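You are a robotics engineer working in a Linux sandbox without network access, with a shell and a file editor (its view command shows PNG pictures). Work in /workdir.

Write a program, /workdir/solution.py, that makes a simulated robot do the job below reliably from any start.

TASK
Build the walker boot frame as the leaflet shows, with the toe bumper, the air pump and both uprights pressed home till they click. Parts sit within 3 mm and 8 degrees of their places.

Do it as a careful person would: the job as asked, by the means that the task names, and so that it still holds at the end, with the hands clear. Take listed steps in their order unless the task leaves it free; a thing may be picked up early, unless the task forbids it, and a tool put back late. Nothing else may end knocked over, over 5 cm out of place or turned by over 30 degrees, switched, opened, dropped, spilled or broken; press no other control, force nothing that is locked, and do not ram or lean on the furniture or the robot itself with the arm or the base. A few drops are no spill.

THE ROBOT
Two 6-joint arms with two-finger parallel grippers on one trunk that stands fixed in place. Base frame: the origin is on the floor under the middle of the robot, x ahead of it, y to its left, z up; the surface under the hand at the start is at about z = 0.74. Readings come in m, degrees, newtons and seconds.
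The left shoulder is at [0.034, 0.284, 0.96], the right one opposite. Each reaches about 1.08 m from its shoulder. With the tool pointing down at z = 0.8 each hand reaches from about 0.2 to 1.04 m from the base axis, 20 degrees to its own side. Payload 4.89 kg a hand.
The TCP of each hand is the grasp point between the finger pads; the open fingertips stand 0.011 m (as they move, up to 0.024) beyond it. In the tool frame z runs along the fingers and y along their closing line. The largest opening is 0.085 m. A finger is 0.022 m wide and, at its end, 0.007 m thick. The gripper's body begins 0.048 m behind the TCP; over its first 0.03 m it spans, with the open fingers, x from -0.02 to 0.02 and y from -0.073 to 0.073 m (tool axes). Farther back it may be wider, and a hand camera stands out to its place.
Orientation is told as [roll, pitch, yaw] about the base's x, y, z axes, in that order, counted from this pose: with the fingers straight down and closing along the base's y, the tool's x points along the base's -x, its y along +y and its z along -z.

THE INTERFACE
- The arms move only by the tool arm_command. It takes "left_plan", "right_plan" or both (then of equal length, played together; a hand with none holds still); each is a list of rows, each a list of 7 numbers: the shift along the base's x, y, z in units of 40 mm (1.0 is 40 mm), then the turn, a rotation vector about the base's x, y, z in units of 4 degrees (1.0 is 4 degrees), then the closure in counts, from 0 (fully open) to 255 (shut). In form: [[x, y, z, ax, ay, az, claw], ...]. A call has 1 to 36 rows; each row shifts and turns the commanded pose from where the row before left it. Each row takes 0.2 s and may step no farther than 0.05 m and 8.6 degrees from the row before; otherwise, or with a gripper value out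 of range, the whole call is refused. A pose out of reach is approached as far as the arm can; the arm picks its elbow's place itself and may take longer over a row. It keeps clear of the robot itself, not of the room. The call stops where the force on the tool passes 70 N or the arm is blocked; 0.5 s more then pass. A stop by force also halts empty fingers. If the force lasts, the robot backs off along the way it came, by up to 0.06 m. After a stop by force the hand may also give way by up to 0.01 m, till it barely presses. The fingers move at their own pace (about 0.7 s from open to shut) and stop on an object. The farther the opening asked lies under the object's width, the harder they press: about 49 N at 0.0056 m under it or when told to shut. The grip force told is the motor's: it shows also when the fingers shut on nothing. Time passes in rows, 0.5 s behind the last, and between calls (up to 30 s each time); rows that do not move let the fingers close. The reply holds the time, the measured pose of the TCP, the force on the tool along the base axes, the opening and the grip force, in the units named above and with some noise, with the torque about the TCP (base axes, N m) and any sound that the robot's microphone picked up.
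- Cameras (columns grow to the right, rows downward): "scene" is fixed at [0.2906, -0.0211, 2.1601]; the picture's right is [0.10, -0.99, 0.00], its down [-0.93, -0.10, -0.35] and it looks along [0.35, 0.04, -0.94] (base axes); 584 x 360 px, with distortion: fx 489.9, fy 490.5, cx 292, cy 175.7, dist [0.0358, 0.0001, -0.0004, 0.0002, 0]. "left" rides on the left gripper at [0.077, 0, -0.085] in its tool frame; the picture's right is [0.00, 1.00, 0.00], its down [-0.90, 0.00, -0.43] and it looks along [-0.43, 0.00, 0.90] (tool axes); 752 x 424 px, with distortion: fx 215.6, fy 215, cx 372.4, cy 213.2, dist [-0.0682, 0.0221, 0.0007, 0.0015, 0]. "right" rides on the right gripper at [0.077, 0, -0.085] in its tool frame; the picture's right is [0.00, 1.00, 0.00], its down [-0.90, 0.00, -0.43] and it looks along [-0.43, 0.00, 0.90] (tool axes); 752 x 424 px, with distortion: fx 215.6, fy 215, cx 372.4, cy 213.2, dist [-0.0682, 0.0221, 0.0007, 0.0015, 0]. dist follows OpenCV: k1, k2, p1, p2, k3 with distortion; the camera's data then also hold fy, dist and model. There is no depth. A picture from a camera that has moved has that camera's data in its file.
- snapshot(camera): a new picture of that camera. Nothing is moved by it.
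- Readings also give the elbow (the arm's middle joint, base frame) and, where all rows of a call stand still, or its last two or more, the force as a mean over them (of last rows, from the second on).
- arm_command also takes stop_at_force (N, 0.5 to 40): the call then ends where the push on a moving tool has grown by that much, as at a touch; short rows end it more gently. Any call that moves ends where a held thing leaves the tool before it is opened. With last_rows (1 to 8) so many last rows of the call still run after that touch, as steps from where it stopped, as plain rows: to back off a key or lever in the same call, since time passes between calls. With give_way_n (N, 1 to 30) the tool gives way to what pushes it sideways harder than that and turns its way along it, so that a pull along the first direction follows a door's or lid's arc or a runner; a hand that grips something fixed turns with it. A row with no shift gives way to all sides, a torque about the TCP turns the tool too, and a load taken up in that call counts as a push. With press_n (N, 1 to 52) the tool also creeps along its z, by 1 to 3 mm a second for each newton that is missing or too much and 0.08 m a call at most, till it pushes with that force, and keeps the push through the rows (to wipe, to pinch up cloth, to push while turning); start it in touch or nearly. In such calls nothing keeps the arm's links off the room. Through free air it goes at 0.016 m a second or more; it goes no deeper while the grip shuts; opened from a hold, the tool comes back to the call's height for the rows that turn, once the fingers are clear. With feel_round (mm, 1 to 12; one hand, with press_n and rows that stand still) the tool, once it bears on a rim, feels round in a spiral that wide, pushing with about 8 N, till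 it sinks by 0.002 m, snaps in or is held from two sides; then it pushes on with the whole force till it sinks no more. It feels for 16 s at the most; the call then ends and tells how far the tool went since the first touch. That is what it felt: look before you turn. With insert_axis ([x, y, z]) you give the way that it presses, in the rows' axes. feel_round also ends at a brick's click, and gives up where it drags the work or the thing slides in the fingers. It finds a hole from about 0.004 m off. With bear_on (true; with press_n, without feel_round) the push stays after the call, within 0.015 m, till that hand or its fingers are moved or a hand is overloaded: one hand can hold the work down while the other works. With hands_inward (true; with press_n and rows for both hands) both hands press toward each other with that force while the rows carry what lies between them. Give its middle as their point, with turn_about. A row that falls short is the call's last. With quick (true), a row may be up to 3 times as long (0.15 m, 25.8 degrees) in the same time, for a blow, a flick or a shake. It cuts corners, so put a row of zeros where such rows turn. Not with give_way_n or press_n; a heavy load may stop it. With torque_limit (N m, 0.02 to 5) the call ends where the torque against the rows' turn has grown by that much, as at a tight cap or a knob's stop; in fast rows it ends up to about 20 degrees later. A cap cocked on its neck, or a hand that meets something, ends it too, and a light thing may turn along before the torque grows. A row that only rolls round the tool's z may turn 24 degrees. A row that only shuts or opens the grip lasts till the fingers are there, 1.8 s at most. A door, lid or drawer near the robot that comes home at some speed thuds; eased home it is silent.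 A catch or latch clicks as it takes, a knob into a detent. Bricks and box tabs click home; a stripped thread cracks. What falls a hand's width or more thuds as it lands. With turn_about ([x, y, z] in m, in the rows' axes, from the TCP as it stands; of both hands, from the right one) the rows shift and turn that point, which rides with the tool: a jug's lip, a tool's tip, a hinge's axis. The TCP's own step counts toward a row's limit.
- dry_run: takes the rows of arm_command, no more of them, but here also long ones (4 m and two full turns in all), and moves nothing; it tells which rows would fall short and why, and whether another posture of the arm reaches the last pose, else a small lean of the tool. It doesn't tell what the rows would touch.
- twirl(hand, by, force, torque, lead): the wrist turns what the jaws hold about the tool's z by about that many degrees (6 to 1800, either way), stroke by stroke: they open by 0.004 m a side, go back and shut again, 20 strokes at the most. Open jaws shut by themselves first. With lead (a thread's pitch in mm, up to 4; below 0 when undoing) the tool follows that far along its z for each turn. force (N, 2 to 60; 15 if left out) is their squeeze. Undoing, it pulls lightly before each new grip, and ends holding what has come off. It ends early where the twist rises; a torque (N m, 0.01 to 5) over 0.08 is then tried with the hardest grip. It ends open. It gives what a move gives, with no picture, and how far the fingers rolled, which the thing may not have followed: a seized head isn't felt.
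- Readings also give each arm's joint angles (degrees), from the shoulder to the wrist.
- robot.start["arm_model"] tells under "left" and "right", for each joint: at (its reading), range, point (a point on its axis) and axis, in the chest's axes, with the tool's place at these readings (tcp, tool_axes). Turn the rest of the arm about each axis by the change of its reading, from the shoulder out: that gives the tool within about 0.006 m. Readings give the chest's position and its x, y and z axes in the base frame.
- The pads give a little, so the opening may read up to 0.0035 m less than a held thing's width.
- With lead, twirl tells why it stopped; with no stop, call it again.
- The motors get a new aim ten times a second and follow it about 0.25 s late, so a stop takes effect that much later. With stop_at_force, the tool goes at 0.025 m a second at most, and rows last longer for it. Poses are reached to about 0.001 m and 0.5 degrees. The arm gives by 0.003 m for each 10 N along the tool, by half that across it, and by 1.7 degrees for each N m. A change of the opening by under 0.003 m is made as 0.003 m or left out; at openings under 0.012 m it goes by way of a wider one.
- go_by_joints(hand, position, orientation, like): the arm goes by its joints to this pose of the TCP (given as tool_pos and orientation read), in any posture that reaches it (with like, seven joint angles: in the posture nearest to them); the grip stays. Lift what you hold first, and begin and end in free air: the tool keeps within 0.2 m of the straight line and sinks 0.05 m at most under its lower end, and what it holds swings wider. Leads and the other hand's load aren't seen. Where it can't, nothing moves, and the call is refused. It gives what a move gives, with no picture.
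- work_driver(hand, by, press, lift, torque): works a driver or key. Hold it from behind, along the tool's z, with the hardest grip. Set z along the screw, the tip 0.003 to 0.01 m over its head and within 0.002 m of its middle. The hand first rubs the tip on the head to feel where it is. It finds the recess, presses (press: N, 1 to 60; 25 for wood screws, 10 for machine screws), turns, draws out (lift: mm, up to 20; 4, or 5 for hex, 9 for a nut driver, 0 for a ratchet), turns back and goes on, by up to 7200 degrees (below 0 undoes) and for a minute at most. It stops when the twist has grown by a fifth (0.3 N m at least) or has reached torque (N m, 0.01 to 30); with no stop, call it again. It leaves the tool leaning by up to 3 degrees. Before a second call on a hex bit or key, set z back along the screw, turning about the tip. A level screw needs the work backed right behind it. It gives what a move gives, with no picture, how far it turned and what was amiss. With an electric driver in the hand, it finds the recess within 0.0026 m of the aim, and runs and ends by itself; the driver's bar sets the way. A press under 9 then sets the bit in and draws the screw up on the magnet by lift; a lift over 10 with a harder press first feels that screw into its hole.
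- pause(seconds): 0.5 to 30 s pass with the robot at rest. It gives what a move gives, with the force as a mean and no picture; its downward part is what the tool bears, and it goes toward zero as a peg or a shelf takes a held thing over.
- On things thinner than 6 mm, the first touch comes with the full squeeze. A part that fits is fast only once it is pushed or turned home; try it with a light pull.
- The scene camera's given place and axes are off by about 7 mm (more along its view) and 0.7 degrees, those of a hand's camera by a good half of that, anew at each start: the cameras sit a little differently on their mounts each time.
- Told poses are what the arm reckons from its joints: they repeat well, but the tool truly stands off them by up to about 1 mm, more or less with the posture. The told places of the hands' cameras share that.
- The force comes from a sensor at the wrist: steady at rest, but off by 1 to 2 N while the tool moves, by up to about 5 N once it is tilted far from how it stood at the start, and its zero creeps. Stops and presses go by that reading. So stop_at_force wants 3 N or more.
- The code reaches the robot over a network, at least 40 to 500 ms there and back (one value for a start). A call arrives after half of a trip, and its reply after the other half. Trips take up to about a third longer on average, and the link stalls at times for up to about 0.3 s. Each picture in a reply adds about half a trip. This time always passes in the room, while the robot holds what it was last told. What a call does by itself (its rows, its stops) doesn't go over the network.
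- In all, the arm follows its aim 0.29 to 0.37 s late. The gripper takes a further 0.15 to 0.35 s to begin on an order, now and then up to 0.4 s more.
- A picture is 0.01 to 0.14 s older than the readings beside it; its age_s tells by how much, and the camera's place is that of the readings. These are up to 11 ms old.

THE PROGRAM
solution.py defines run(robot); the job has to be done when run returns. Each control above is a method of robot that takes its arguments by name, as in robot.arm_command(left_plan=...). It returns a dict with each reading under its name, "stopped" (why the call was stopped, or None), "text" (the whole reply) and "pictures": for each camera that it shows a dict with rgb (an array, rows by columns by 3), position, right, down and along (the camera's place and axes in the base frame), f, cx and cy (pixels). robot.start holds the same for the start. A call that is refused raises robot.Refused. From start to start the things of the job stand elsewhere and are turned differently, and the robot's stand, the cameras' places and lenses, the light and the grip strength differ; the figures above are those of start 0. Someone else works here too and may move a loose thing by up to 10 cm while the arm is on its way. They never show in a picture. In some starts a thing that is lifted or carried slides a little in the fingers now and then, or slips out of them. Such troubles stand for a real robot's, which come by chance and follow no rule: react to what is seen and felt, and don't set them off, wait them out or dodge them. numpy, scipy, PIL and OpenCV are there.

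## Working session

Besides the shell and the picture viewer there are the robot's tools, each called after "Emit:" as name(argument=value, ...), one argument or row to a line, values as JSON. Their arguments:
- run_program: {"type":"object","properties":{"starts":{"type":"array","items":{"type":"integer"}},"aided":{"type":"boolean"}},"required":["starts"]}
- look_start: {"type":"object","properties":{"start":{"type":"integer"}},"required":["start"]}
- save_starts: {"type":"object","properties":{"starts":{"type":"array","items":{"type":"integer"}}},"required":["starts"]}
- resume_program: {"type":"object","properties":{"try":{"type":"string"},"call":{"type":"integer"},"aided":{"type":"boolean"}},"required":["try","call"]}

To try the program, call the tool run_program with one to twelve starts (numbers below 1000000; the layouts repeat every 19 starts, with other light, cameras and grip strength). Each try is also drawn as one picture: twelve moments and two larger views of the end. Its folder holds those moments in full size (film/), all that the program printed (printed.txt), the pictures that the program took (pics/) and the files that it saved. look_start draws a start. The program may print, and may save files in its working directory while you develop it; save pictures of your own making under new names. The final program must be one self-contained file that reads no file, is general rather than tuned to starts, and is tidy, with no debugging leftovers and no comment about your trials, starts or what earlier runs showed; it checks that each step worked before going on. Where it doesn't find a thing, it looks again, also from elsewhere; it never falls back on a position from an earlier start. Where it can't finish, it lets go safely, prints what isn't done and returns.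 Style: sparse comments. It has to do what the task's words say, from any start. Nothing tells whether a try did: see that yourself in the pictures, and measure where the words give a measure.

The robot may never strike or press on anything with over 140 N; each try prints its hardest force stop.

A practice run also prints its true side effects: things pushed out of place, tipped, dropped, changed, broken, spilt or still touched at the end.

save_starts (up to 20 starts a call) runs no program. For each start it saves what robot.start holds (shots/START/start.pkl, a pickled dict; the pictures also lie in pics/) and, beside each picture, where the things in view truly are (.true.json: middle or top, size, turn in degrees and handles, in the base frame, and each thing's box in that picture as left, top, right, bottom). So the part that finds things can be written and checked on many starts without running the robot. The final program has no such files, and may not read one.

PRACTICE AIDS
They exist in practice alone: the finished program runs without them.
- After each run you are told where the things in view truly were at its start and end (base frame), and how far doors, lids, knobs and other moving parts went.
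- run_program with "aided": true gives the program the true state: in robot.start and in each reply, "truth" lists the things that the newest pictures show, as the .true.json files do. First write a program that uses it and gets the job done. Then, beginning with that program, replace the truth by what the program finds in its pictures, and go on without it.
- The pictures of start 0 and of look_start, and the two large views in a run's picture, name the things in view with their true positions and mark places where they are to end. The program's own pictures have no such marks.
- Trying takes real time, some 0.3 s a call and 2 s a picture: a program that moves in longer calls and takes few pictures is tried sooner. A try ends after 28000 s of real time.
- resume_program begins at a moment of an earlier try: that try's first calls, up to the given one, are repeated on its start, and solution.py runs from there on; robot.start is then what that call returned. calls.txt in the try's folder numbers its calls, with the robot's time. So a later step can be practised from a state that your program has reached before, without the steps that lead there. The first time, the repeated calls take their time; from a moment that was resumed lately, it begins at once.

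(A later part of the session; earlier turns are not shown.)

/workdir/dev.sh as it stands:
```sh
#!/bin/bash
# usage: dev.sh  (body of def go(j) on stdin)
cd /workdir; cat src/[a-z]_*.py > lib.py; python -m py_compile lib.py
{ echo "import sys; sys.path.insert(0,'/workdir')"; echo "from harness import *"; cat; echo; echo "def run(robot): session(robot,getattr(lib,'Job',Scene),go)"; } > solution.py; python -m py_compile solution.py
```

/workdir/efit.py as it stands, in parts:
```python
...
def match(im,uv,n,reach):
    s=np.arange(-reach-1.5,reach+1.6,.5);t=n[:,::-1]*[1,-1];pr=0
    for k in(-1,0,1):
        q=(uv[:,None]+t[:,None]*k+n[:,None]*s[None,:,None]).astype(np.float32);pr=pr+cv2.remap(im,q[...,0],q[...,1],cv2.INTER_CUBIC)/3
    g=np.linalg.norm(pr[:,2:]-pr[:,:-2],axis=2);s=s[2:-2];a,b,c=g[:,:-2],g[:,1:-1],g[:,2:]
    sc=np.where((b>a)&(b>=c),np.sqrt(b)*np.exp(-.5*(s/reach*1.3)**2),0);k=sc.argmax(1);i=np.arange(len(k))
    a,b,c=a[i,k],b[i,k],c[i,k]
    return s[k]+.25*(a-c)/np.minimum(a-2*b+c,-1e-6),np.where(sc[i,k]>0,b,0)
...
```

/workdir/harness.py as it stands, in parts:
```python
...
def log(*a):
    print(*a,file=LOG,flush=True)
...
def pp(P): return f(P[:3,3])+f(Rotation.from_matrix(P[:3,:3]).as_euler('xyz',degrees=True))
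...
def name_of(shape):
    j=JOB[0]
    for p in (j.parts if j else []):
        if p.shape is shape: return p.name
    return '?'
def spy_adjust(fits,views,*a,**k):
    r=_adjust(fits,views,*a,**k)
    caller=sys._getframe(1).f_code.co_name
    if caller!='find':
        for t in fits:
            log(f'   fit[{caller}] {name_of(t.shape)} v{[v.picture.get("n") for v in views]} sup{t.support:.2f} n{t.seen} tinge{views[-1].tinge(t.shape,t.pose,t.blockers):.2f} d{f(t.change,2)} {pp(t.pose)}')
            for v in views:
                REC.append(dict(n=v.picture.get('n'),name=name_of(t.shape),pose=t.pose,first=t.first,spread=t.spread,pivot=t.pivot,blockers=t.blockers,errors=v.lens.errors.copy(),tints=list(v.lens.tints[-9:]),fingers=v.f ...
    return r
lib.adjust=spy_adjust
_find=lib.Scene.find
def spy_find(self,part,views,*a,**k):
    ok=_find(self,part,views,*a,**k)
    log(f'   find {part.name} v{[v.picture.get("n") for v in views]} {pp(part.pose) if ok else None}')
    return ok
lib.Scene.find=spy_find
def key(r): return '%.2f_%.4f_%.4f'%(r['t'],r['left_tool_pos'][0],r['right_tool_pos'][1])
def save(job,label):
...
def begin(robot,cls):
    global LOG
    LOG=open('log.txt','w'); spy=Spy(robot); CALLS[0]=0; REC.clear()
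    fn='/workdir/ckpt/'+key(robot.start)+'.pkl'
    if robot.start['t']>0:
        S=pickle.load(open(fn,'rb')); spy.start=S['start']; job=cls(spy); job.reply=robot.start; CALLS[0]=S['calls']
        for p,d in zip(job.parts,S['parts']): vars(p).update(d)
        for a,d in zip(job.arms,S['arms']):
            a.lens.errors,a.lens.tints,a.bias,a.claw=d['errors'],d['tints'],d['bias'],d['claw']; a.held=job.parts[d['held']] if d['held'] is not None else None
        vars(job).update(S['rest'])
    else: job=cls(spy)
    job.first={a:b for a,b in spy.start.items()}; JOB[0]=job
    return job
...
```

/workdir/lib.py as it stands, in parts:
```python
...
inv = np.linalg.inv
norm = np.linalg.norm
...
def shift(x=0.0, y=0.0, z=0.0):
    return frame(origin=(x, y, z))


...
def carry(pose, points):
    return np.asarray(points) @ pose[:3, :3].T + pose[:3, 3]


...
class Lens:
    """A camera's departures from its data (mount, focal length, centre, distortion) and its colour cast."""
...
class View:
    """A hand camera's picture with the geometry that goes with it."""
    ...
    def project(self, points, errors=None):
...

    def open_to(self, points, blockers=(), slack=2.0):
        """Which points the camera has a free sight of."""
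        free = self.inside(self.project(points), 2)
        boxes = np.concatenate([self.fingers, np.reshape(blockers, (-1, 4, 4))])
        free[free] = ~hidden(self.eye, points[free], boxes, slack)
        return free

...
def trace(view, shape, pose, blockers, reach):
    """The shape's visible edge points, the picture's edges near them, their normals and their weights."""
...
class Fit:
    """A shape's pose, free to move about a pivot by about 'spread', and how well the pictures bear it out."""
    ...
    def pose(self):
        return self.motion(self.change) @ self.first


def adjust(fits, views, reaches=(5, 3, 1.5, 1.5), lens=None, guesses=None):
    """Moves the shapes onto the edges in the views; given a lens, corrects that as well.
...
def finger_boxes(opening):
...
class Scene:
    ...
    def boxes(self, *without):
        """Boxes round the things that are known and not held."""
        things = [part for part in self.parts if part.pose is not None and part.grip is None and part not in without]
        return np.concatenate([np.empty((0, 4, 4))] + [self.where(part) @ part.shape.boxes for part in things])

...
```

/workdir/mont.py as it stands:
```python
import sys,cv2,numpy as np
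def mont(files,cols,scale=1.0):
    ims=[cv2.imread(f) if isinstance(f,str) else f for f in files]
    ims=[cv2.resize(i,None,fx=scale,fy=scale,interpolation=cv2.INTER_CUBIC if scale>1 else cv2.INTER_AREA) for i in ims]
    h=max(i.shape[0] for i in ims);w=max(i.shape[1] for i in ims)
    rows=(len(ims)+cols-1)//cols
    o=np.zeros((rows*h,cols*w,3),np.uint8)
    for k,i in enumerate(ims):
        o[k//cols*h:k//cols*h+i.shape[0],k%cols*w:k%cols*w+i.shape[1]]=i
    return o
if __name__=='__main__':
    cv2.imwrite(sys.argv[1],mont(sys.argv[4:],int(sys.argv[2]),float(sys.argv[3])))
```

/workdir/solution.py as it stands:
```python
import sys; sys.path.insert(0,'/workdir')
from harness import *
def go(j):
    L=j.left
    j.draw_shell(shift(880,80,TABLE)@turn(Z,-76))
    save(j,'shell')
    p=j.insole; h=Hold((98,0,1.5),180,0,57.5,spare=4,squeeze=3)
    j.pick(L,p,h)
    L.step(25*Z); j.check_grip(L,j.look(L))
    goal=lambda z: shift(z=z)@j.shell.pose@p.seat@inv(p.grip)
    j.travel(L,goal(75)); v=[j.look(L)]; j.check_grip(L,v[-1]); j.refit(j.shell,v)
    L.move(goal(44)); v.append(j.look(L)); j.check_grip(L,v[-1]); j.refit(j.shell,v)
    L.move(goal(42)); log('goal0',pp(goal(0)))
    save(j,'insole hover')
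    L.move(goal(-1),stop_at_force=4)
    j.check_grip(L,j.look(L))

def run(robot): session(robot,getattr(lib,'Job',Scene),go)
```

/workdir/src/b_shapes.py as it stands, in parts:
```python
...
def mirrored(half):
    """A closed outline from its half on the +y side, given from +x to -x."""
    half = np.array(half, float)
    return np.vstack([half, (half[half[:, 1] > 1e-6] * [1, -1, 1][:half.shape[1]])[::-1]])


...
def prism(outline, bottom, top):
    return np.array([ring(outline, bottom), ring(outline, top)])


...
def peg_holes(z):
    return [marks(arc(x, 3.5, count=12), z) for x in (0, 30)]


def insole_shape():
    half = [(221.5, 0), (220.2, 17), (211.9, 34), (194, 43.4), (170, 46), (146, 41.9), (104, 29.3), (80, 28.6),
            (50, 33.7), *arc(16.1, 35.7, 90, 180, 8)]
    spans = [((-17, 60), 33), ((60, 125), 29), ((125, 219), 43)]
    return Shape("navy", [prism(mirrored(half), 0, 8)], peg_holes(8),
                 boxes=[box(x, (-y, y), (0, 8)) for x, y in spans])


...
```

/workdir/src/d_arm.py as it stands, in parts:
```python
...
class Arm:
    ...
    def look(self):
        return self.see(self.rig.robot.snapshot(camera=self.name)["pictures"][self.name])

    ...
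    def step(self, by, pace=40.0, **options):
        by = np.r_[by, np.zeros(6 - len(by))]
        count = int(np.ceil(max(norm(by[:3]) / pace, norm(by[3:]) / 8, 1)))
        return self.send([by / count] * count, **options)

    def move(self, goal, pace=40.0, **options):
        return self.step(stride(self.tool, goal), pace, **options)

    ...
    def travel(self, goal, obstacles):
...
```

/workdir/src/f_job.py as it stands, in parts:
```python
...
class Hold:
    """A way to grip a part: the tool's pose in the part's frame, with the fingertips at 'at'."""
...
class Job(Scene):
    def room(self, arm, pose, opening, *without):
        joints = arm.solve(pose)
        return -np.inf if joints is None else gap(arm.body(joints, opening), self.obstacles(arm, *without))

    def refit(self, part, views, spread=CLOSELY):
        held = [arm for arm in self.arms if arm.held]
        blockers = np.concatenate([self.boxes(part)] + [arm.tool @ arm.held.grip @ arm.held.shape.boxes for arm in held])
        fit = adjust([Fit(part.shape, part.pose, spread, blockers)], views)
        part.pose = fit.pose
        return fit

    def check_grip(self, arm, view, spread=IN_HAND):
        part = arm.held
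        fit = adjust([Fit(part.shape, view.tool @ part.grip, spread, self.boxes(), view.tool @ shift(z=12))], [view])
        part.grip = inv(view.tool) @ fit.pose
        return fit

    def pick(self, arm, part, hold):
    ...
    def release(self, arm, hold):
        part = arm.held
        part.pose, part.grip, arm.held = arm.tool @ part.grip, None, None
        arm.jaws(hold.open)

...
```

```bash
cd /workdir && d=$(ls -d runs/* | tail -1); cat $d/log.txt | cut -c1-200; ls $d $d/pics | head -40; tail -3 $d/calls.txt
```

```text
runs/011_start0:
calls.txt
film
film.png
log.txt
printed.txt
solution.py
42 115.7 s arm_command
43 115.9 s snapshot
44 124.5 s arm_commandls: cannot access 'runs/011_start0/pics': No such file or directory
```

```bash
cd /workdir && ls ckpt; tail -2 runs/010_start0/calls.txt; python - <<'E'
s=open('harness.py').read()
s=s.replace("""    fn='/workdir/ckpt/'+key(robot.start)+'.pkl'
    if robot.start['t']>0:
""","""    if robot.start['t']>0:
        k=np.array(key(robot.start).split('_'),float)
        fn=max((n for n in glob.glob('/workdir/ckpt/*.pkl') if (abs(np.array(n[14:-4].split('_'),float)-k)<[.35,.002,.002]).all()),key=os.path.getmtime)
""")
open('harness.py','w').write(s)
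E
```

```text
124.50_0.7110_-0.4800.pkl
43 115.9 s snapshot
44 124.5 s arm_command
```

Emit:
resume_program(
  try="runs/010_start0",
  call=44,
  aided=true,
)

```text
start 0: the program ran to its end; ended at 166 s after 29 calls; force stops 0; side effects: none; picture: runs/012_start0/film.png
truly, at the start (base frame, m): boot shell middle [0.902, 0.089, 0.787], turned -94.0 degrees; foam insole middle [0.726, -0.091, 0.762], turned -91.0 degrees; green heel wedge middle [0.802, 0.469, 0.744], turned -98.0 degrees; yellow heel wedge middle [0.906, 0.406, 0.744], turned -115.0 degrees; red heel wedge middle [0.688, 0.439, 0.744], turned -67.0 degrees; wide strap guide middle [0.683, -0.346, 0.754], turned -108.0 degrees; narrow strap guide middle [0.793, -0.314, 0.754], turned -74.0 degrees; upright tip middle [0.961, -0.21, 0.752], turned -101.0 degrees; wide strap guide middle [0.74, -0.333, 0.754], turned -92.0 degrees; narrow strap guide middle [0.852, -0.345, 0.754], turned -102.0 degrees; upright tip middle [0.932, -0.364, 0.752], turned -125.0 degrees; toe bumper middle [0.884, -0.169, 0.758], turned -96.0 degrees; air pump middle [1.047, 0.268, 0.757], turned -98.0 degrees; boot upright middle [0.695, 0.19, 0.761], turned -1.0 degrees; boot upright middle [0.771, 0.188, 0.761], turned -1.0 degrees; boot parts board middle [0.73, 0.042, 0.749], turned -91.0 degrees
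truly, at the end (base frame, m): boot shell middle [0.879, 0.08, 0.788], turned -76.0 degrees; foam insole middle [0.881, 0.074, 0.776], turned -76.0 degrees; green heel wedge middle [0.802, 0.469, 0.744], turned -98.0 degrees; yellow heel wedge middle [0.906, 0.406, 0.744], turned -115.0 degrees; red heel wedge middle [0.688, 0.439, 0.744], turned -67.0 degrees; wide strap guide middle [0.683, -0.346, 0.754], turned -108.0 degrees; narrow strap guide middle [0.793, -0.314, 0.754], turned -74.0 degrees; upright tip middle [0.961, -0.21, 0.752], turned -101.0 degrees; wide strap guide middle [0.74, -0.333, 0.754], turned -92.0 degrees; narrow strap guide middle [0.852, -0.345, 0.754], turned -102.0 degrees; upright tip middle [0.932, -0.364, 0.752], turned -125.0 degrees; toe bumper middle [0.884, -0.169, 0.758], turned -96.0 degrees; air pump middle [1.047, 0.268, 0.757], turned -98.0 degrees; boot upright middle [0.695, 0.19, 0.761], turned -1.0 degrees; boot upright middle [0.771, 0.188, 0.761], turned -1.0 degrees; boot parts board middle [0.73, 0.042, 0.749], turned -91.0 degrees
ckpt shell: 57
ckpt insole hover: 71
```

```bash
cd /workdir && d=$(ls -d runs/* | tail -1); cat $d/log.txt | cut -c1-200; ls $d/pics | tr '\n' ' '; tail -2 $d/calls.txt
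```

```text
#45 t129.9 L n21 [133.6 255.6 -6.6][-8 34 -151] c138  -> [844.6 139.6 892.0] F[-0.9 -0.4 0.3] T[0.08 -0.15 0.00] w38.8 g0  
#46 snap left
   fit[refit] shell v[46] sup0.86 n431 tinge0.69 d[-0.52 0.14 -0.10 0.06 -0.17 -0.01] [902.0 88.9 739.5][0.1 0.1 -94.2]
#47 t131.8 L n2 [-0.3 0.3 -41.0][-0 -0 -0] c138  -> [844.5 139.5 851.2] F[-0.5 -0.2 0.0] T[0.06 -0.09 0.02] w38.8 g0  
#48 snap left
   fit[refit] shell v[46, 48] sup0.86 n830 tinge0.72 d[0.06 0.01 -0.06 -0.02 -0.03 -0.01] [902.0 88.9 739.4][0.2 0.0 -94.2]
#49 t133.9 L n1 [-0.3 0.3 -14.5][-0 0 -0] c138 {'stop_at_force': 5} -> [844.3 139.5 836.6] F[-0.6 -0.5 0.3] T[0.10 -0.12 0.00] w38.8 g0  
#50 t136.1 L n3 [0.0 0.0 0.0][0 0 0] c222  -> [844.2 139.7 836.6] F[-2.1 0.0 2.3] T[0.35 0.21 0.20] w18.9 g37  
#51 t137.3 L n1 [0.0 0.0 3.0][0 0 0] c222  -> [843.9 139.7 837.9] F[-0.5 -0.7 -3.0] T[0.28 0.15 0.00] w18.9 g37  
#52 t139.2 L n4 [-34.7 -29.3 2.4][-0 -0 18] c222  -> [809.4 110.9 841.6] F[-0.2 -0.2 -5.0] T[0.17 0.29 0.01] w18.9 g37  
#53 t140.4 L n1 [0.0 0.0 -3.0][0 0 0] c222  -> [808.9 110.9 839.1] F[-0.5 -0.3 -4.9] T[0.17 0.25 0.04] w18.9 g37  
#54 t142.4 L n3 [0.0 0.0 0.0][0 0 0] c138  -> [809.3 110.7 839.3] F[-1.0 -0.2 0.2] T[0.05 -0.16 0.01] w39.5 g0  
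#55 t143.7 L n2 [0.0 0.0 55.0][0 0 0] c138  -> [808.7 110.9 893.6] F[-0.9 -0.2 -0.7] T[0.04 -0.13 0.01] w39.5 g0  
#56 snap left
   fit[refit] shell v[56] sup0.87 n438 tinge0.77 d[-1.26 0.43 -0.60 0.05 -0.13 -0.60] [878.8 80.5 739.4][0.1 0.0 -76.6]
#57 t145.5 L n1 [0.0 0.0 0.0][0 0 0] c138  -> [808.9 110.8 893.8] F[-1.1 -0.8 -0.7] T[0.13 -0.17 0.00] w39.5 g0  
== checkpoint shell call 57
#58 t147.7 L n6 [-82.5 -198.7 -60.3][0 1 -15] c59  -> [727.1 -88.1 833.7] F[-0.4 -0.4 0.2] T[0.07 -0.05 0.01] w65.5 g0  
#59 snap left
   fit[refit] insole v[59] sup0.97 n224 tinge1.00 d[-0.36 0.06 0.14 0.01 -0.12 0.00] [729.2 10.5 757.9][-0.1 0.1 -91.6]
#60 t149.6 L n2 [-0.4 0.7 -40.8][-0 -0 -0] c59  -> [726.6 -87.3 793.4] F[-1.0 -0.6 -0.1] T[0.11 -0.15 0.02] w65.5 g0  
#61 snap left
   fit[refit] insole v[59, 61] sup0.94 n400 tinge0.99 d[-0.02 -0.02 -0.18 -0.06 -0.08 -0.01] [729.2 10.5 757.6][0.0 0.0 -91.6]
#62 t151.6 L n1 [-0.2 -0.4 -14.2][-0 -0 -0] c59 {'stop_at_force': 5} -> [726.3 -88.1 778.7] F[-0.9 -0.4 -0.2] T[0.06 -0.13 0.01] w65.5 g0  
#63 t153.6 L n3 [0.0 0.0 0.0][0 0 0] c92  -> [726.4 -88.4 780.2] F[-1.2 -1.0 3.1] T[0.07 -0.11 0.02] w53.2 g3  
#64 t154.8 L n1 [0.0 0.0 25.0][0 0 0] c92  -> [726.2 -88.0 803.3] F[-1.3 -0.6 -1.1] T[0.10 -0.19 -0.02] w52.8 g2  
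#65 snap left
   fit[check_grip] insole v[65] sup0.29 n99 tinge0.98 d[0.01 -0.14 -0.05 0.11 -0.82 0.12] [729.0 10.7 780.1][0.1 -0.6 -91.6]
#66 t158.3 L n10 [153.4 164.4 63.2][1 0 15] c92  -> [879.7 77.3 867.1] F[-0.9 -0.3 -0.3] T[0.05 -0.17 0.03] w52.8 g2  
#67 snap left
   fit[check_grip] insole v[67] sup0.34 n101 tinge0.95 d[1.20 -0.03 -5.19 0.92 -4.71 -0.03] [856.7 173.3 841.3][-0.6 -4.9 -76.4]
   fit[refit] shell v[67] sup0.90 n239 tinge-0.43 d[0.21 -0.12 0.14 -0.04 -0.03 0.07] [879.1 80.3 739.5][0.2 -0.0 -76.5]
#68 t160.1 L n1 [0.3 -2.6 -36.3][5 0 -0] c92  -> [880.0 74.7 829.9] F[-1.1 -0.6 -1.0] T[0.12 -0.17 0.00] w52.8 g2  
#69 snap left
   fit[check_grip] insole v[69] sup0.21 n101 tinge0.99 d[-0.67 0.12 0.35 0.02 0.75 0.09] [857.1 171.7 814.2][-0.1 0.6 -76.8]
   fit[refit] shell v[67, 69] sup0.84 n625 tinge-0.55 d[-0.01 0.01 -0.08 0.04 -0.04 -0.01] [879.1 80.4 739.5][0.2 0.0 -76.5]
#70 t161.8 L n1 [0.1 1.1 -1.6][-1 -0 0] c92  -> [879.3 75.5 828.7] F[-0.9 -1.1 -0.6] T[0.19 -0.13 -0.02] w52.8 g2  
goal0 [880.0 75.5 786.7][178.7 -4.8 103.7]
#71 t162.9 L n1 [0.0 0.0 0.0][0 0 0] c92  -> [879.3 75.4 828.8] F[-1.2 -1.7 -0.8] T[0.28 -0.18 -0.01] w52.8 g3  
== checkpoint insole hover call 71
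#72 t165.0 L n2 [0.8 0.4 -43.5][-0 0 -0] c92 {'stop_at_force': 4} -> [879.9 75.4 809.4] F[-1.9 -1.7 -1.5] T[0.16 -0.10 -0.02] w52.5 g2 stopped in row 2 (left hand): the force on the tool changed by as
#73 snap left
   fit[check_grip] insole v[73] sup0.22 n104 tinge0.97 d[1.15 -1.25 -2.02 -0.19 -2.47 0.19] [856.4 173.0 790.8][0.4 -2.4 -77.0]
cpu 0.796313326
061_left.json 061_left.png 064_left.json 064_left.png 073_left.json 073_left.png 077_left.json 077_left.png 079_left.json 079_left.png 083_left.json 083_left.png 086_left.json 086_left.png 088_left.json 088_left.png 092_left.json 092_left.png 72 165.0 s arm_command
73 165.3 s snapshot
```

```bash
cd /workdir && cat > fv.py <<'E'
"""fv.py [run|-] size cols n[:name][:raw|full] ...  -> v/a.png with fit overlays"""
import sys,pickle,glob,re,cv2,numpy as np
from lib import *
from mont import mont
import lib
class R: start=pickle.load(open('/workdir/shots/0/start.pkl','rb'))
J=getattr(lib,'Job',Scene)(R); SH={p.name:p.shape for p in J.parts}
def rundir(a): return sorted(glob.glob('/workdir/runs/*'))[-1] if a=='-' else glob.glob('/workdir/runs/'+a+('*' if '_' not in a else ''))[0]
def load(d):
    snaps=[int(l.split()[0][1:]) for l in open(d+'/log.txt') if re.match(r'#\d+ snap',l)]
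    files=[f for f in sorted(glob.glob(d+'/pics/*.png'),key=lambda f:int(f.split('/')[-1].split('_')[0])) if not f.split('/')[-1].startswith('000')]
    files=files[len(files)-len(snaps):]
    return dict(zip(snaps,files)),pickle.load(open(d+'/fits.pkl','rb'))
def view(files,r):
    L=Lens(); L.errors=r['errors']; L.tints=list(r['tints'])
    v=View(dict(r['meta'],rgb=cv2.imread(files[r['n']])[:,:,::-1]),L,finger_boxes(85)); v.fingers=r['fingers']; return v
def draw(v,recs,size,raw=False,full=False,pad=14):
    U=np.vstack([v.project(carry(r['pose'],SH[r['name']].points)) for r in recs])
    lo=np.clip(U.min(0)-pad,0,[740,412]).astype(int);hi=np.clip(U.max(0)+pad,lo+10,[752,424]).astype(int)
    if full: lo,hi=np.array([150,0]),np.array([600,424])
    k=size/max(hi-lo)
    im=cv2.resize(np.ascontiguousarray(v.picture['rgb'][lo[1]:hi[1],lo[0]:hi[0],::-1]),None,fx=k,fy=k,interpolation=cv2.INTER_CUBIC)
    for r in [] if raw else recs:
        pts,px,n,w=trace(v,SH[r['name']],r['pose'],r['blockers'],1.5)
        for u,q,ww in zip(v.project(pts),px,w):
            cv2.circle(im,tuple(np.round((u-lo+.5)*k-.5).astype(int).tolist()),1,(0,0,255) if ww<.4 or norm(u-q)>.8 else (0,255,0),-1)
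    return im
if __name__=='__main__':
    d=rundir(sys.argv[1]); files,REC=load(d); ims=[]
    for a in sys.argv[4:]:
        t=a.split(':'); n=int(t[0]); names=[x for x in t[1:] if x not in('raw','full')]
        recs={r['name']:r for r in REC if r['n']==n and (not names or any(x in r['name'] for x in names))}
        if recs: im=draw(view(files,list(recs.values())[0]),list(recs.values()),int(sys.argv[2]),'raw' in t,'full' in t)
        else: im=cv2.imread(files[n]); im=cv2.resize(im,None,fx=int(sys.argv[2])/752,fy=int(sys.argv[2])/752,interpolation=cv2.INTER_AREA)
        cv2.putText(im,str(n),(2,12),0,.45,(0,255,255),1); ims.append(im)
    cv2.imwrite('/workdir/v/a.png',mont(ims,int(sys.argv[3])))
E
python fv.py - 480 3 61:full 65:full 67:full 69:full 73:full 73:full:raw
```

```text
(no output)
```

View /workdir/v/a.png

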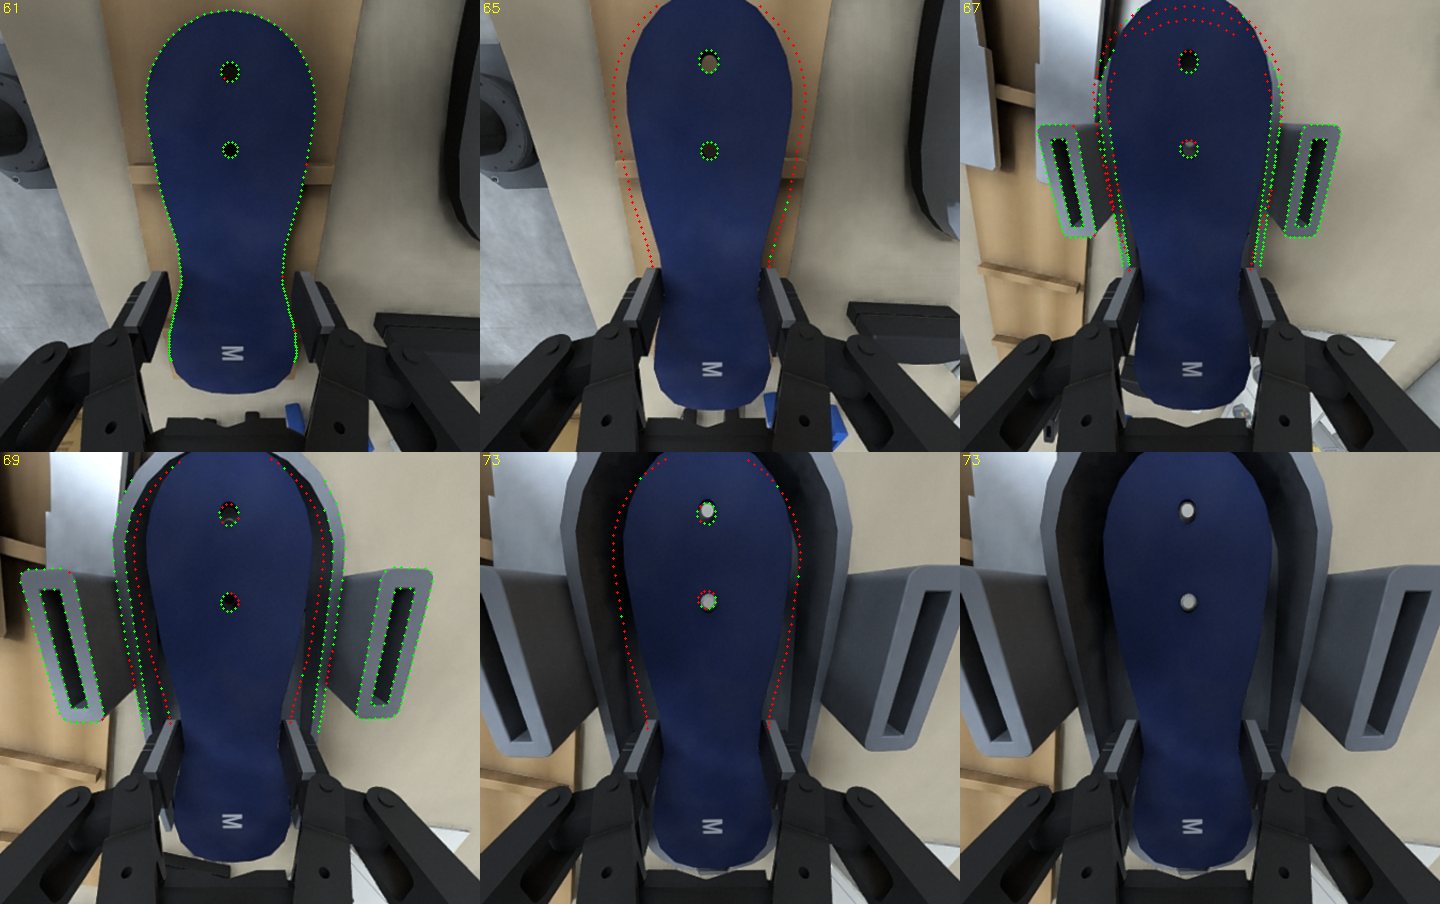

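View /workdir/runs/012_start0/film.png

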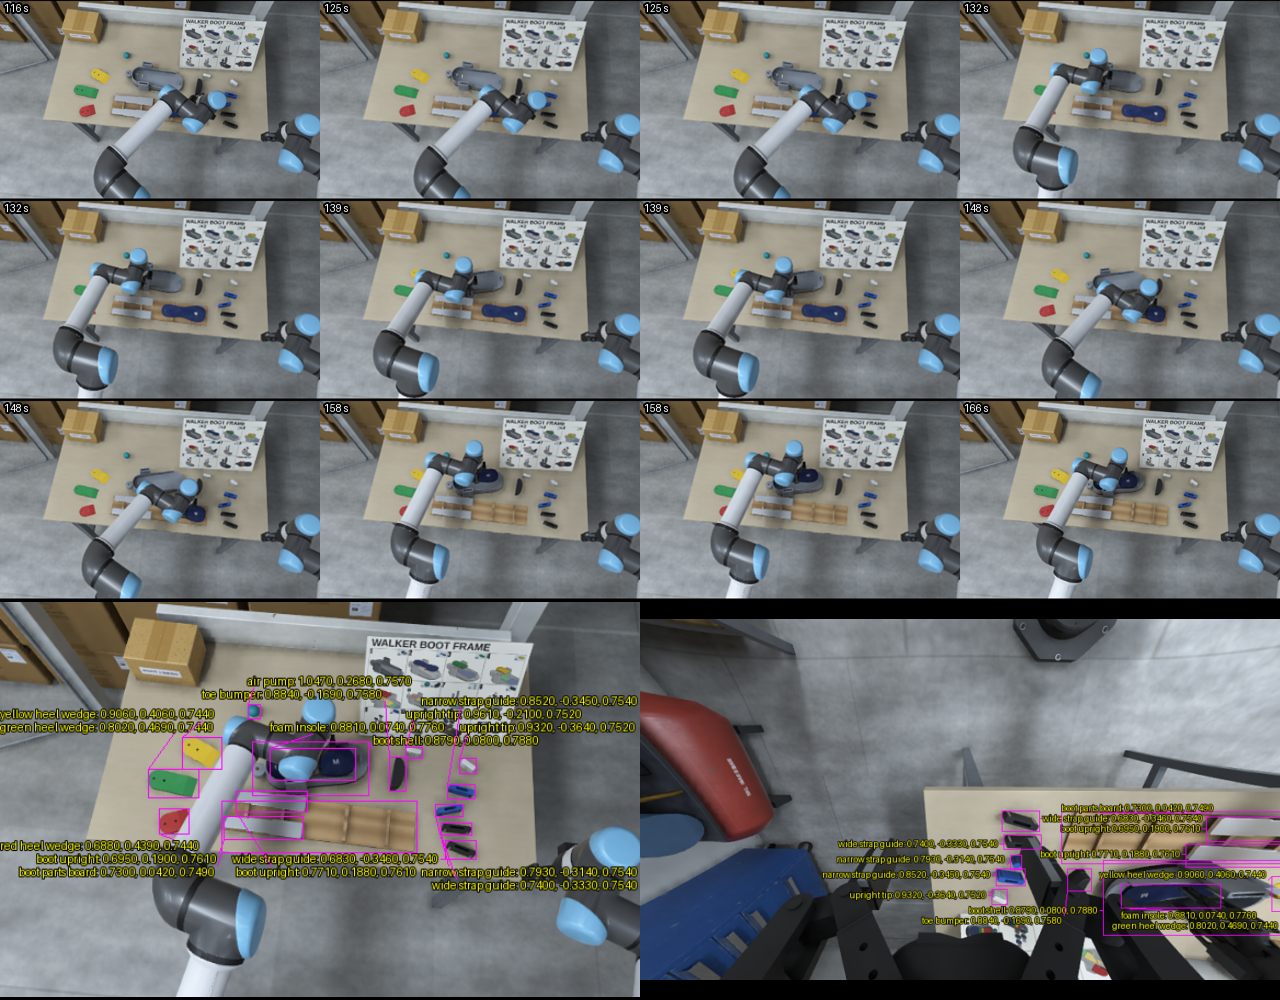

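```bash
cd /workdir && python - <<'E'
s=open('src/f_job.py').read()
s=s.replace('''        fit = adjust([Fit(part.shape, view.tool @ part.grip, spread, self.boxes(), view.tool @ shift(z=12))], [view])
''','''        shapes = [insole_shape(share) for share in np.arange(0.74, 1.01, 0.02)] if part is self.insole else [part.shape]
        fits = [adjust([Fit(shape, view.tool @ part.grip, spread, self.boxes(), view.tool @ shift(z=12))], [view])
                for shape in shapes]
        fit = max(fits, key=lambda fit: fit.support)
''')
open('src/f_job.py','w').write(s)
s=open('src/b_shapes.py').read()
s=s.replace('def insole_shape():','def insole_shape(squash=1.0):')
s=s.replace('''[prism(mirrored(half), 0, 8)], peg_holes(8),''','''[prism(mirrored(half) * [1, squash], 0, 8)], peg_holes(8),''')
open('src/b_shapes.py','w').write(s)
s=open('harness.py').read()
s=s.replace("""    return '?'""","""    return 'insole%.2f'%(shape.size[1]/92) if shape.colour=='navy' else '?'""")
s=s.replace("""    if caller!='find':
""","""    if caller not in('find','check_grip','<listcomp>'): record(caller,fits,views)
    return r
def record(caller,fits,views):
    if 1:
""").replace("""meta={a:b for a,b in v.picture.items() if a!='rgb'}))
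    return r
""","""meta={a:b for a,b in v.picture.items() if a!='rgb'}))
_cg=lib.Job.check_grip
def spy_cg(self,arm,view,*a,**k):
    r=_cg(self,arm,view,*a,**k)
    if isinstance(r,Fit): record('grip',[r],[view])
    return r
lib.Job.check_grip=spy_cg
""")
open('harness.py','w').write(s)
s=open('fv.py').read()
s=s.replace("def rundir","SH.update({'insole%.2f'%s:insole_shape(s) for s in np.arange(.6,1.01,.01)})\ndef rundir")
open('fv.py','w').write(s)
E
./dev.sh <<'E'
def go(j):
    L=j.left
    for p,h,top in [(j.insole,Hold((98,0,2),180,0,55,spare=6,squeeze=4),38),(j.wedges[0],Hold((92,0,2),180,0,58,spare=5),30),(j.wedges[1],Hold((55,0,2.5),180,0,58,spare=5),21),(j.wedges[2],Hold((26,0,2),180,0,58,spare=5),12)]:
        j.pick(L,p,h)
        j.check_grip(L,j.look(L))
        L.step(25*Z)
        goal=lambda z: shift(z=z)@j.shell.pose@p.seat@inv(p.grip)
        j.travel(L,goal(70)); v=[j.look(L)]; j.check_grip(L,v[-1]); j.refit(j.shell,v)
        L.move(goal(top+6)); v.append(j.look(L)); j.check_grip(L,v[-1]); j.refit(j.shell,v)
        L.move(goal(top+3)); log('goal0',pp(goal(0)),'room',[round(j.room(L,goal(z),60,p),1) for z in(0,3,6)])
        L.move(goal(-2),stop_at_force=4); log('height',(L.tool-goal(0))[2,3])
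        j.check_grip(L,j.look(L))
        h.open=62
        j.release(L,h); L.step(50*Z); p.pose=j.shell.pose@p.seat; 
        j.refit(p,[j.look(L)],(1,1,3,1,1,1)); log('seat',pp(inv(j.shell.pose@p.seat)@p.pose)); p.placed=True
        save(j,p.name)
E
```

```text
(no output)
```

Emit:
resume_program(
  try="runs/012_start0",
  call=57,
  aided=true,
)

```text
start 0: the program ran to its end; ended at 252 s after 76 calls; force stops 0; side effects: none; picture: runs/013_start0/film.png
truly, at the start (base frame, m): boot shell middle [0.902, 0.089, 0.787], turned -94.0 degrees; foam insole middle [0.726, -0.091, 0.762], turned -91.0 degrees; green heel wedge middle [0.802, 0.469, 0.744], turned -98.0 degrees; yellow heel wedge middle [0.906, 0.406, 0.744], turned -115.0 degrees; red heel wedge middle [0.688, 0.439, 0.744], turned -67.0 degrees; wide strap guide middle [0.683, -0.346, 0.754], turned -108.0 degrees; narrow strap guide middle [0.793, -0.314, 0.754], turned -74.0 degrees; upright tip middle [0.961, -0.21, 0.752], turned -101.0 degrees; wide strap guide middle [0.74, -0.333, 0.754], turned -92.0 degrees; narrow strap guide middle [0.852, -0.345, 0.754], turned -102.0 degrees; upright tip middle [0.932, -0.364, 0.752], turned -125.0 degrees; toe bumper middle [0.884, -0.169, 0.758], turned -96.0 degrees; air pump middle [1.047, 0.268, 0.757], turned -98.0 degrees; boot upright middle [0.695, 0.19, 0.761], turned -1.0 degrees; boot upright middle [0.771, 0.188, 0.761], turned -1.0 degrees; boot parts board middle [0.73, 0.042, 0.749], turned -91.0 degrees
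truly, at the end (base frame, m): boot shell middle [0.878, 0.081, 0.787], turned -76.0 degrees; foam insole middle [0.88, 0.075, 0.776], turned -75.0 degrees; green heel wedge middle [0.866, 0.123, 0.784], turned -77.0 degrees; yellow heel wedge middle [0.905, 0.406, 0.744], turned -115.0 degrees; red heel wedge middle [0.859, 0.151, 0.81], turned -78.0 degrees; wide strap guide middle [0.683, -0.346, 0.754], turned -108.0 degrees; narrow strap guide middle [0.793, -0.314, 0.754], turned -74.0 degrees; upright tip middle [0.961, -0.21, 0.752], turned -101.0 degrees; wide strap guide middle [0.74, -0.333, 0.754], turned -92.0 degrees; narrow strap guide middle [0.852, -0.345, 0.754], turned -102.0 degrees; upright tip middle [0.932, -0.364, 0.752], turned -125.0 degrees; toe bumper middle [0.884, -0.169, 0.758], turned -96.0 degrees; air pump middle [1.047, 0.268, 0.757], turned -98.0 degrees; boot upright middle [0.695, 0.19, 0.761], turned -1.0 degrees; boot upright middle [0.771, 0.188, 0.761], turned -1.0 degrees; boot parts board middle [0.73, 0.042, 0.749], turned -91.0 degrees
ckpt insole: 76
ckpt green wedge: 95
ckpt yellow wedge: 114
ckpt red wedge: 133
```

```bash
cd /workdir && cat > lg.sh <<'E'
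#!/bin/bash
# compact log of the last (or given) run: lg.sh [dir|-] [grep pattern]
cd /workdir; d=$1; [ -z "$d" -o "$d" = - ] && d=$(ls -d runs/* | tail -1)
grep -E "${2:-.}" $d/log.txt | grep -v ' snap ' | sed -E "s/\{'stop_at_force': ([0-9.]+)\}/sf\1/; s/stopped in row ([0-9]+) \((left|right) hand\): the force on the tool changed.*/TOUCH r\1/; s/-0\.0+([] ])/0\1/g; s/([[ ])0\.0+([] ])/\10\2/g; s/\[-?0 -?0 -?0\]//g; s/ +/ /g" | cut -c1-${W:-210}
E
chmod +x lg.sh; ./lg.sh - 'fit|stop_at|n3 |seat|height|goal0|Error|Trouble|line'
```

```text
 fit[refit] insole v[59] sup0.96 n224 tinge1.00 d[-0.33 0.10 0 -0.02 -0.07 0.01] [729.2 10.5 757.7][-0.1 0.1 -91.6]
 fit[refit] insole v[59, 61] sup0.94 n402 tinge1.00 d[0 -0.10 -0.10 0 -0.06 -0.02] [729.2 10.4 757.6][0 0.1 -91.6]
#62 t151.8 L n1 [-0.2 -0.4 -13.9] c54 sf5 -> [726.6 -88.2 780.0] F[-1.1 -0.7 -0.1] T[0.13 -0.16 0.01] w67.5 g0 
#63 t154.2 L n3 [0 0.0 0] c102 -> [726.5 -88.5 781.9] F[-0.9 -3.0 3.1] T[0.06 -0.14 0.02] w50.0 g5 
 fit[grip] insole0.80 v[64] sup0.86 n131 tinge0.99 d[-0.08 -0.33 0.83 0.05 0.58 -0.14] [729.6 10.9 758.0][0.2 0.5 -91.7]
 fit[grip] insole0.80 v[67] sup0.75 n121 tinge0.99 d[0.07 0.07 -0.08 0.02 -0.30 -0.01] [856.5 172.6 838.9][0.1 -0.3 -76.7]
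 fit[refit] shell v[67] sup0.90 n257 tinge-0.20 d[-0.06 -0.07 0.23 0.01 -0.01 0.07] [878.8 80.4 739.6][0.1 0 -76.5]
 fit[grip] insole0.80 v[69] sup0.78 n121 tinge0.99 d[0 -0.02 0 -0.11 0.04 0.01] [856.7 172.3 812.8][0.2 -0.3 -76.7]
 fit[refit] shell v[67, 69] sup0.87 n630 tinge-0.30 d[0.11 -0.08 -0.13 0.03 -0.14 -0.02] [879.0 80.3 739.5][0.3 0 -76.5]
goal0 [880.0 76.4 794.2][179.8 0.3 103.3] room [np.float64(-3.9), np.float64(-3.9), np.float64(-3.9)]
#71 t165.5 L n2 [0.5 0.2 -42.9] c102 sf4 -> [880.8 76.3 814.0] F[-0.4 -0.3 -0.6] T[0.07 -0.08 0.02] w49.7 g3 TOUCH r2
height 19.739323918764285
 fit[grip] insole0.92 v[72] sup0.49 n97 tinge1.00 d[-0.74 -0.19 2.44 0.53 6.93 -0.49] [855.8 172.3 799.6][-0.3 7.2 -75.7]
#73 t168.5 L n3 [0 0.0 0] c69 -> [880.7 76.3 814.3] F[-0.7 -0.5 -0.2] T[0.10 -0.12 0.03] w61.9 g0 
 fit[refit] insole v[75] sup0.74 n224 tinge0.98 d[0.77 0.62 2.17 0.27 0.09 0.49] [856.7 173.0 772.2][0.3 0.3 -76.1]
seat [-0.4 0 2.7][0 0.3 0.5]
 fit[refit] green wedge v[78] sup0.94 n143 tinge0.95 d[-1.21 -0.48 -1.01 0.08 -0.12 0.02] [809.4 519.6 739.0][0.1 0.2 -98.0]
 fit[refit] green wedge v[78, 80] sup0.90 n286 tinge0.94 d[0.07 0.02 -0.12 -0.11 -0.10 -0.05] [809.6 519.6 738.8][0.2 0.1 -98.1]
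#81 t179.2 L n1 [0.4 0.9 -14.1] c51 sf5 -> [796.8 428.7 760.7] F[-0.9 -0.8 -0.1] T[0.16 -0.13 0.03] w68.3 g0 
#82 t182.1 L n3 [0 0.0 0] c105 -> [796.9 428.7 760.6] F[-0.7 -0.5 0.3] T[0.10 -0.14 0.03] w50.8 g9 
 fit[grip] green wedge v[83] sup0.46 n117 tinge0.95 d[1.09 -0.34 0.13 0.19 0.05 0.16] [809.6 520.9 738.5][-0.1 -0.1 -98.0]
 fit[grip] green wedge v[86] sup0.51 n118 tinge0.98 d[-0.64 0.86 -0.72 -0.15 0.74 0.03] [857.6 172.5 849.2][0.4 1.0 -76.5]
 fit[refit] shell v[86] sup0.88 n320 tinge-0.13 d[0.30 0 -0.08 -0.23 0 0.01] [879.3 80.2 739.4][0.2 -0.2 -76.5]
 fit[grip] green wedge v[88] sup0.30 n120 tinge0.92 d[-0.76 2.39 2.17 -0.45 2.14 -1.53] [857.5 171.7 814.7][0.8 2.1 -75.2]
 fit[refit] shell v[86, 88] sup0.89 n683 tinge-0.57 d[-0.11 0.13 -0.09 0.07 0.13 0.01] [879.1 80.4 739.3][0.1 -0.1 -76.5]
goal0 [875.2 84.0 800.6][-179.8 3.0 102.1] room [np.float64(-9.0), np.float64(-8.8), np.float64(-6.1)]
#90 t194.3 L n1 [-0.2 -0.1 -35.0] c105 sf4 -> [875.2 83.7 833.1] F[-0.9 -0.3 -0.6] T[0.05 -0.15 0.02] w58.1 g49 TOUCH r1
height 32.28251015556191
 fit[grip] green wedge v[91] sup0.90 n143 tinge0.96 d[2.27 -3.13 0.68 0.45 -4.98 1.66] [855.8 173.0 800.8][-0.3 -5.2 -77.7]
#92 t196.6 L n3 [0 0.0 0] c69 -> [875.3 83.7 833.4] F[-0.9 -0.3 -0.4] T[0.07 -0.15 0.03] w61.9 g0 
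 fit[refit] green wedge v[94] sup0.86 n143 tinge0.90 d[-1.98 -0.08 1.74 0.12 0.01 -1.23] [856.0 172.8 779.0][0.1 0 -77.8]
seat [-0.4 -0.8 1.8][0 0.1 -1.2]
 fit[refit] yellow wedge v[97] sup0.96 n125 tinge0.98 d[-1.50 -0.70 -1.12 0.17 -0.10 0.02] [922.1 440.5 738.9][0 0.4 -115.0]
 fit[refit] yellow wedge v[97, 99] sup0.94 n250 tinge0.97 d[-0.07 -0.08 0.25 -0.03 0.03 -0.05] [922.1 440.4 739.2][0 0.4 -115.1]
#100 t206.7 L n1 [-0.2 0.3 -13.7] c51 sf5 -> [898.9 390.2 761.0] F[-1.1 0.1 0.2] T[0.02 -0.16 0.02] w67.9 g0 
#101 t210.0 L n3 [0 0.0 0] c105 -> [898.2 390.7 760.6] F[-1.1 -0.5 0.6] T[0.08 -0.15 0.02] w50.8 g10 
 fit[grip] yellow wedge v[102] sup0.59 n98 tinge0.98 d[0.79 -0.17 0.57 -0.18 -0.28 -0.05] [921.7 441.4 738.0][0.1 -0.1 -115.0]
 fit[grip] yellow wedge v[105] sup0.31 n97 tinge-1.00 d[0.39 -0.29 -0.83 0.19 0.45 -0.72] [855.7 172.4 857.5][0.1 0.4 -75.9]
 fit[refit] shell v[105] sup0.89 n288 tinge-0.19 d[-0.80 0.36 -0.07 0.11 -0.02 0.40] [878.3 80.8 739.3][0.2 0 -76.1]
 fit[grip] yellow wedge v[107] sup0.18 n98 tinge-1.00 d[0.65 1.36 -1.19 0.01 2.30 0.96] [857.1 174.2 816.7][0 2.2 -76.9]
 fit[refit] shell v[105, 107] sup0.88 n586 tinge-0.55 d[-0.02 -0.08 -0.11 0.04 0.06 0.01] [878.3 80.8 739.2][0.1 0 -76.1]
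goal0 [867.9 118.1 806.5][179.9 2.4 104.1] room [np.float64(-6.2), np.float64(-4.6), np.float64(-4.6)]
#109 t221.4 L n1 [-0.3 -0.7 -26.0] c105 sf4 -> [868.2 117.5 811.9] F[-0.2 0 1.2] T[0.03 -0.11 0.03] w50.0 g0 TOUCH r1
height 5.220212853903604
 fit[grip] yellow wedge v[110] sup0.32 n102 tinge-1.00 d[0.13 -0.83 1.63 -0.06 1.30 0.22] [855.5 172.6 791.5][0.1 1.4 -76.6]
#111 t223.9 L n3 [0 0.0 0] c69 -> [868.2 117.5 812.4] F[-0.9 -0.4 1.4] T[0.07 -0.14 0.04] w61.9 g0 
 fit[refit] yellow wedge v[113] sup0.69 n125 tinge-1.00 d[-0.25 -0.77 -4.11 -4.84 -1.89 -0.73] [855.8 171.6 778.8][0.8 -5.1 -76.9]
seat [1.2 0.1 -7.4][0.7 -5.1 -0.8]
 fit[refit] red wedge v[116] sup0.97 n119 tinge1.00 d[-0.38 -0.46 -0.08 0.15 0.01 0.05] [678.6 461.3 739.0][0.1 0.1 -67.4]
 fit[refit] red wedge v[116, 118] sup0.96 n248 tinge1.00 d[-0.03 -0.08 0.21 0.12 0.08 -0.03] [678.5 461.3 739.2][0 0.3 -67.5]
#119 t234.4 L n1 [-0.4 0.4 -14.3][-0 0 -1] c51 sf5 -> [688.0 437.5 760.5] F[-1.4 -0.4 -0.2] T[0.07 -0.17 0.04] w67.9 g0 
#120 t236.6 L n3 [0 0.0 0] c105 -> [687.9 437.5 761.6] F[-0.8 -0.5 2.4] T[0.11 -0.13 0.04] w51.4 g8 
 fit[grip] red wedge v[121] sup0.55 n101 tinge1.00 d[-0.97 0.93 1.36 -1.56 -0.71 -2.21] [679.3 460.5 737.3][1.7 -0.5 -65.6]
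 fit[grip] red wedge v[124] sup0.55 n101 tinge1.00 d[-1.06 -0.26 1.52 -0.41 -0.84 0.02] [855.6 170.9 864.1][0.2 -0.8 -76.1]
 fit[refit] shell v[124] sup0.85 n222 tinge-0.46 d[-0.34 0.09 0.34 0 0.06 -0.07] [877.9 80.8 739.5][0.1 0.1 -76.2]
 fit[grip] red wedge v[126] sup0.55 n102 tinge1.00 d[-0.57 -0.06 0.80 -0.13 -0.52 0.22] [855.6 172.5 812.8][0.3 -0.5 -76.3]
 fit[refit] shell v[124, 126] sup0.78 n431 tinge-0.61 d[0.01 -0.15 -0.02 0.05 -0.05 -0.05] [877.9 80.7 739.5][0.1 0.1 -76.2]
goal0 [860.8 150.1 821.7][-178.0 -2.1 101.8] room [np.float64(-4.6), np.float64(-4.6), np.float64(-4.6)]
#128 t247.0 L n1 [0.8 0.3 -16.6] c105 sf4 -> [860.7 149.9 827.5] F[-1.2 -0.4 -0.7] T[0.08 -0.18 0.02] w51.1 g12 TOUCH r1
height 5.543865812095987
 fit[grip] red wedge v[129] sup0.47 n98 tinge1.00 d[0.72 0.01 -0.91 -1.31 -1.75 -0.57] [855.4 172.9 801.8][1.3 -1.8 -75.7]
#130 t249.3 L n3 [0 0.0 0] c69 -> [860.6 149.9 827.4] F[-1.1 -0.4 -0.3] T[0.07 -0.17 0.02] w61.9 g0 
 fit[refit] red wedge v[132] sup0.90 n117 tinge1.00 d[-1.65 2.52 9.54 0.27 0.21 -2.16] [854.5 175.5 805.3][0 0.4 -78.4]
seat [-2.9 -0.1 9.7][-0.1 0.3 -2.2]
```

```bash
cd /workdir && grep -h 'stopped in' runs/013_start0/log.txt | sed 's/.*stopped in/stopped in/' | sort | uniq -c; ./lg.sh - '^#(10[0-6]|8[2-9]) '; python fv.py - 400 4 72:full:raw 75:full 83:full 88:full:green 91:full 102:full 129:full:raw 132:full:raw
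```

```text
      3 stopped in row 1 (left hand)': "the force on the tool changed by as much as was asked; the commanded pose now lies on the row's line, as far along as the tool got"}
      1 stopped in row 1 (left hand)': 'the held thing left the tool; the commanded pose is now the measured one'}
      1 stopped in row 2 (left hand)': "the force on the tool changed by as much as was asked; the commanded pose now lies on the row's line, as far along as the tool got"}
#82 t182.1 L n3 [0 0.0 0] c105 -> [796.9 428.7 760.6] F[-0.7 -0.5 0.3] T[0.10 -0.14 0.03] w50.8 g9 
#84 t184.5 L n1 [0 0.0 25.0] c105 -> [796.7 428.7 785.7] F[-1.2 -0.3 -1.3] T[0.06 -0.17 -0.01] w50.4 g11 
#85 t188.3 L n14 [81.6 -346.7 83.7][0 -0 21] c105 -> [878.1 81.8 868.9] F[-0.6 -0.1 -0.4] T[0.03 -0.12 0] w50.4 g11 
#87 t190.0 L n1 [-0.6 0.4 -34.2][-1 -0 0] c105 -> [877.7 82.3 834.8] F[-0.3 0.4 -0.2] T[0.06 -0.22 -0.05] w50.0 g10 
#89 t193.0 L n1 [-2.7 1.4 -1.0][-2 0 -1] c105 -> [875.2 83.8 833.8] F[-0.1 0.1 0.2] T[0.09 -0.18 -0.02] w58.1 g49 
#100 t206.7 L n1 [-0.2 0.3 -13.7] c51 sf5 -> [898.9 390.2 761.0] F[-1.1 0.1 0.2] T[0.02 -0.16 0.02] w67.9 g0 
#101 t210.0 L n3 [0 0.0 0] c105 -> [898.2 390.7 760.6] F[-1.1 -0.5 0.6] T[0.08 -0.15 0.02] w50.8 g10 
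#103 t212.8 L n1 [0 0.0 25.0] c105 -> [898.0 390.4 785.7] F[-0.8 -0.7 -0.5] T[0.13 -0.13 0.01] w51.4 g0 stopped in row 1 (left hand): the held thing left the tool; the commanded pose is now the measured one {'s
#104 t215.8 L n10 [-28.2 -272.1 93.1][0 0 38] c105 -> [869.4 117.9 878.9] F[-0.8 -0.1 -0.6] T[0.04 -0.12 0] w50.0 g0 
#106 t217.7 L n2 [-0.5 0.5 -43.9] c105 -> [868.8 118.2 835.1] F[-1.2 -0.7 -0.1] T[0.11 -0.16 0.03] w50.0 g0 
```

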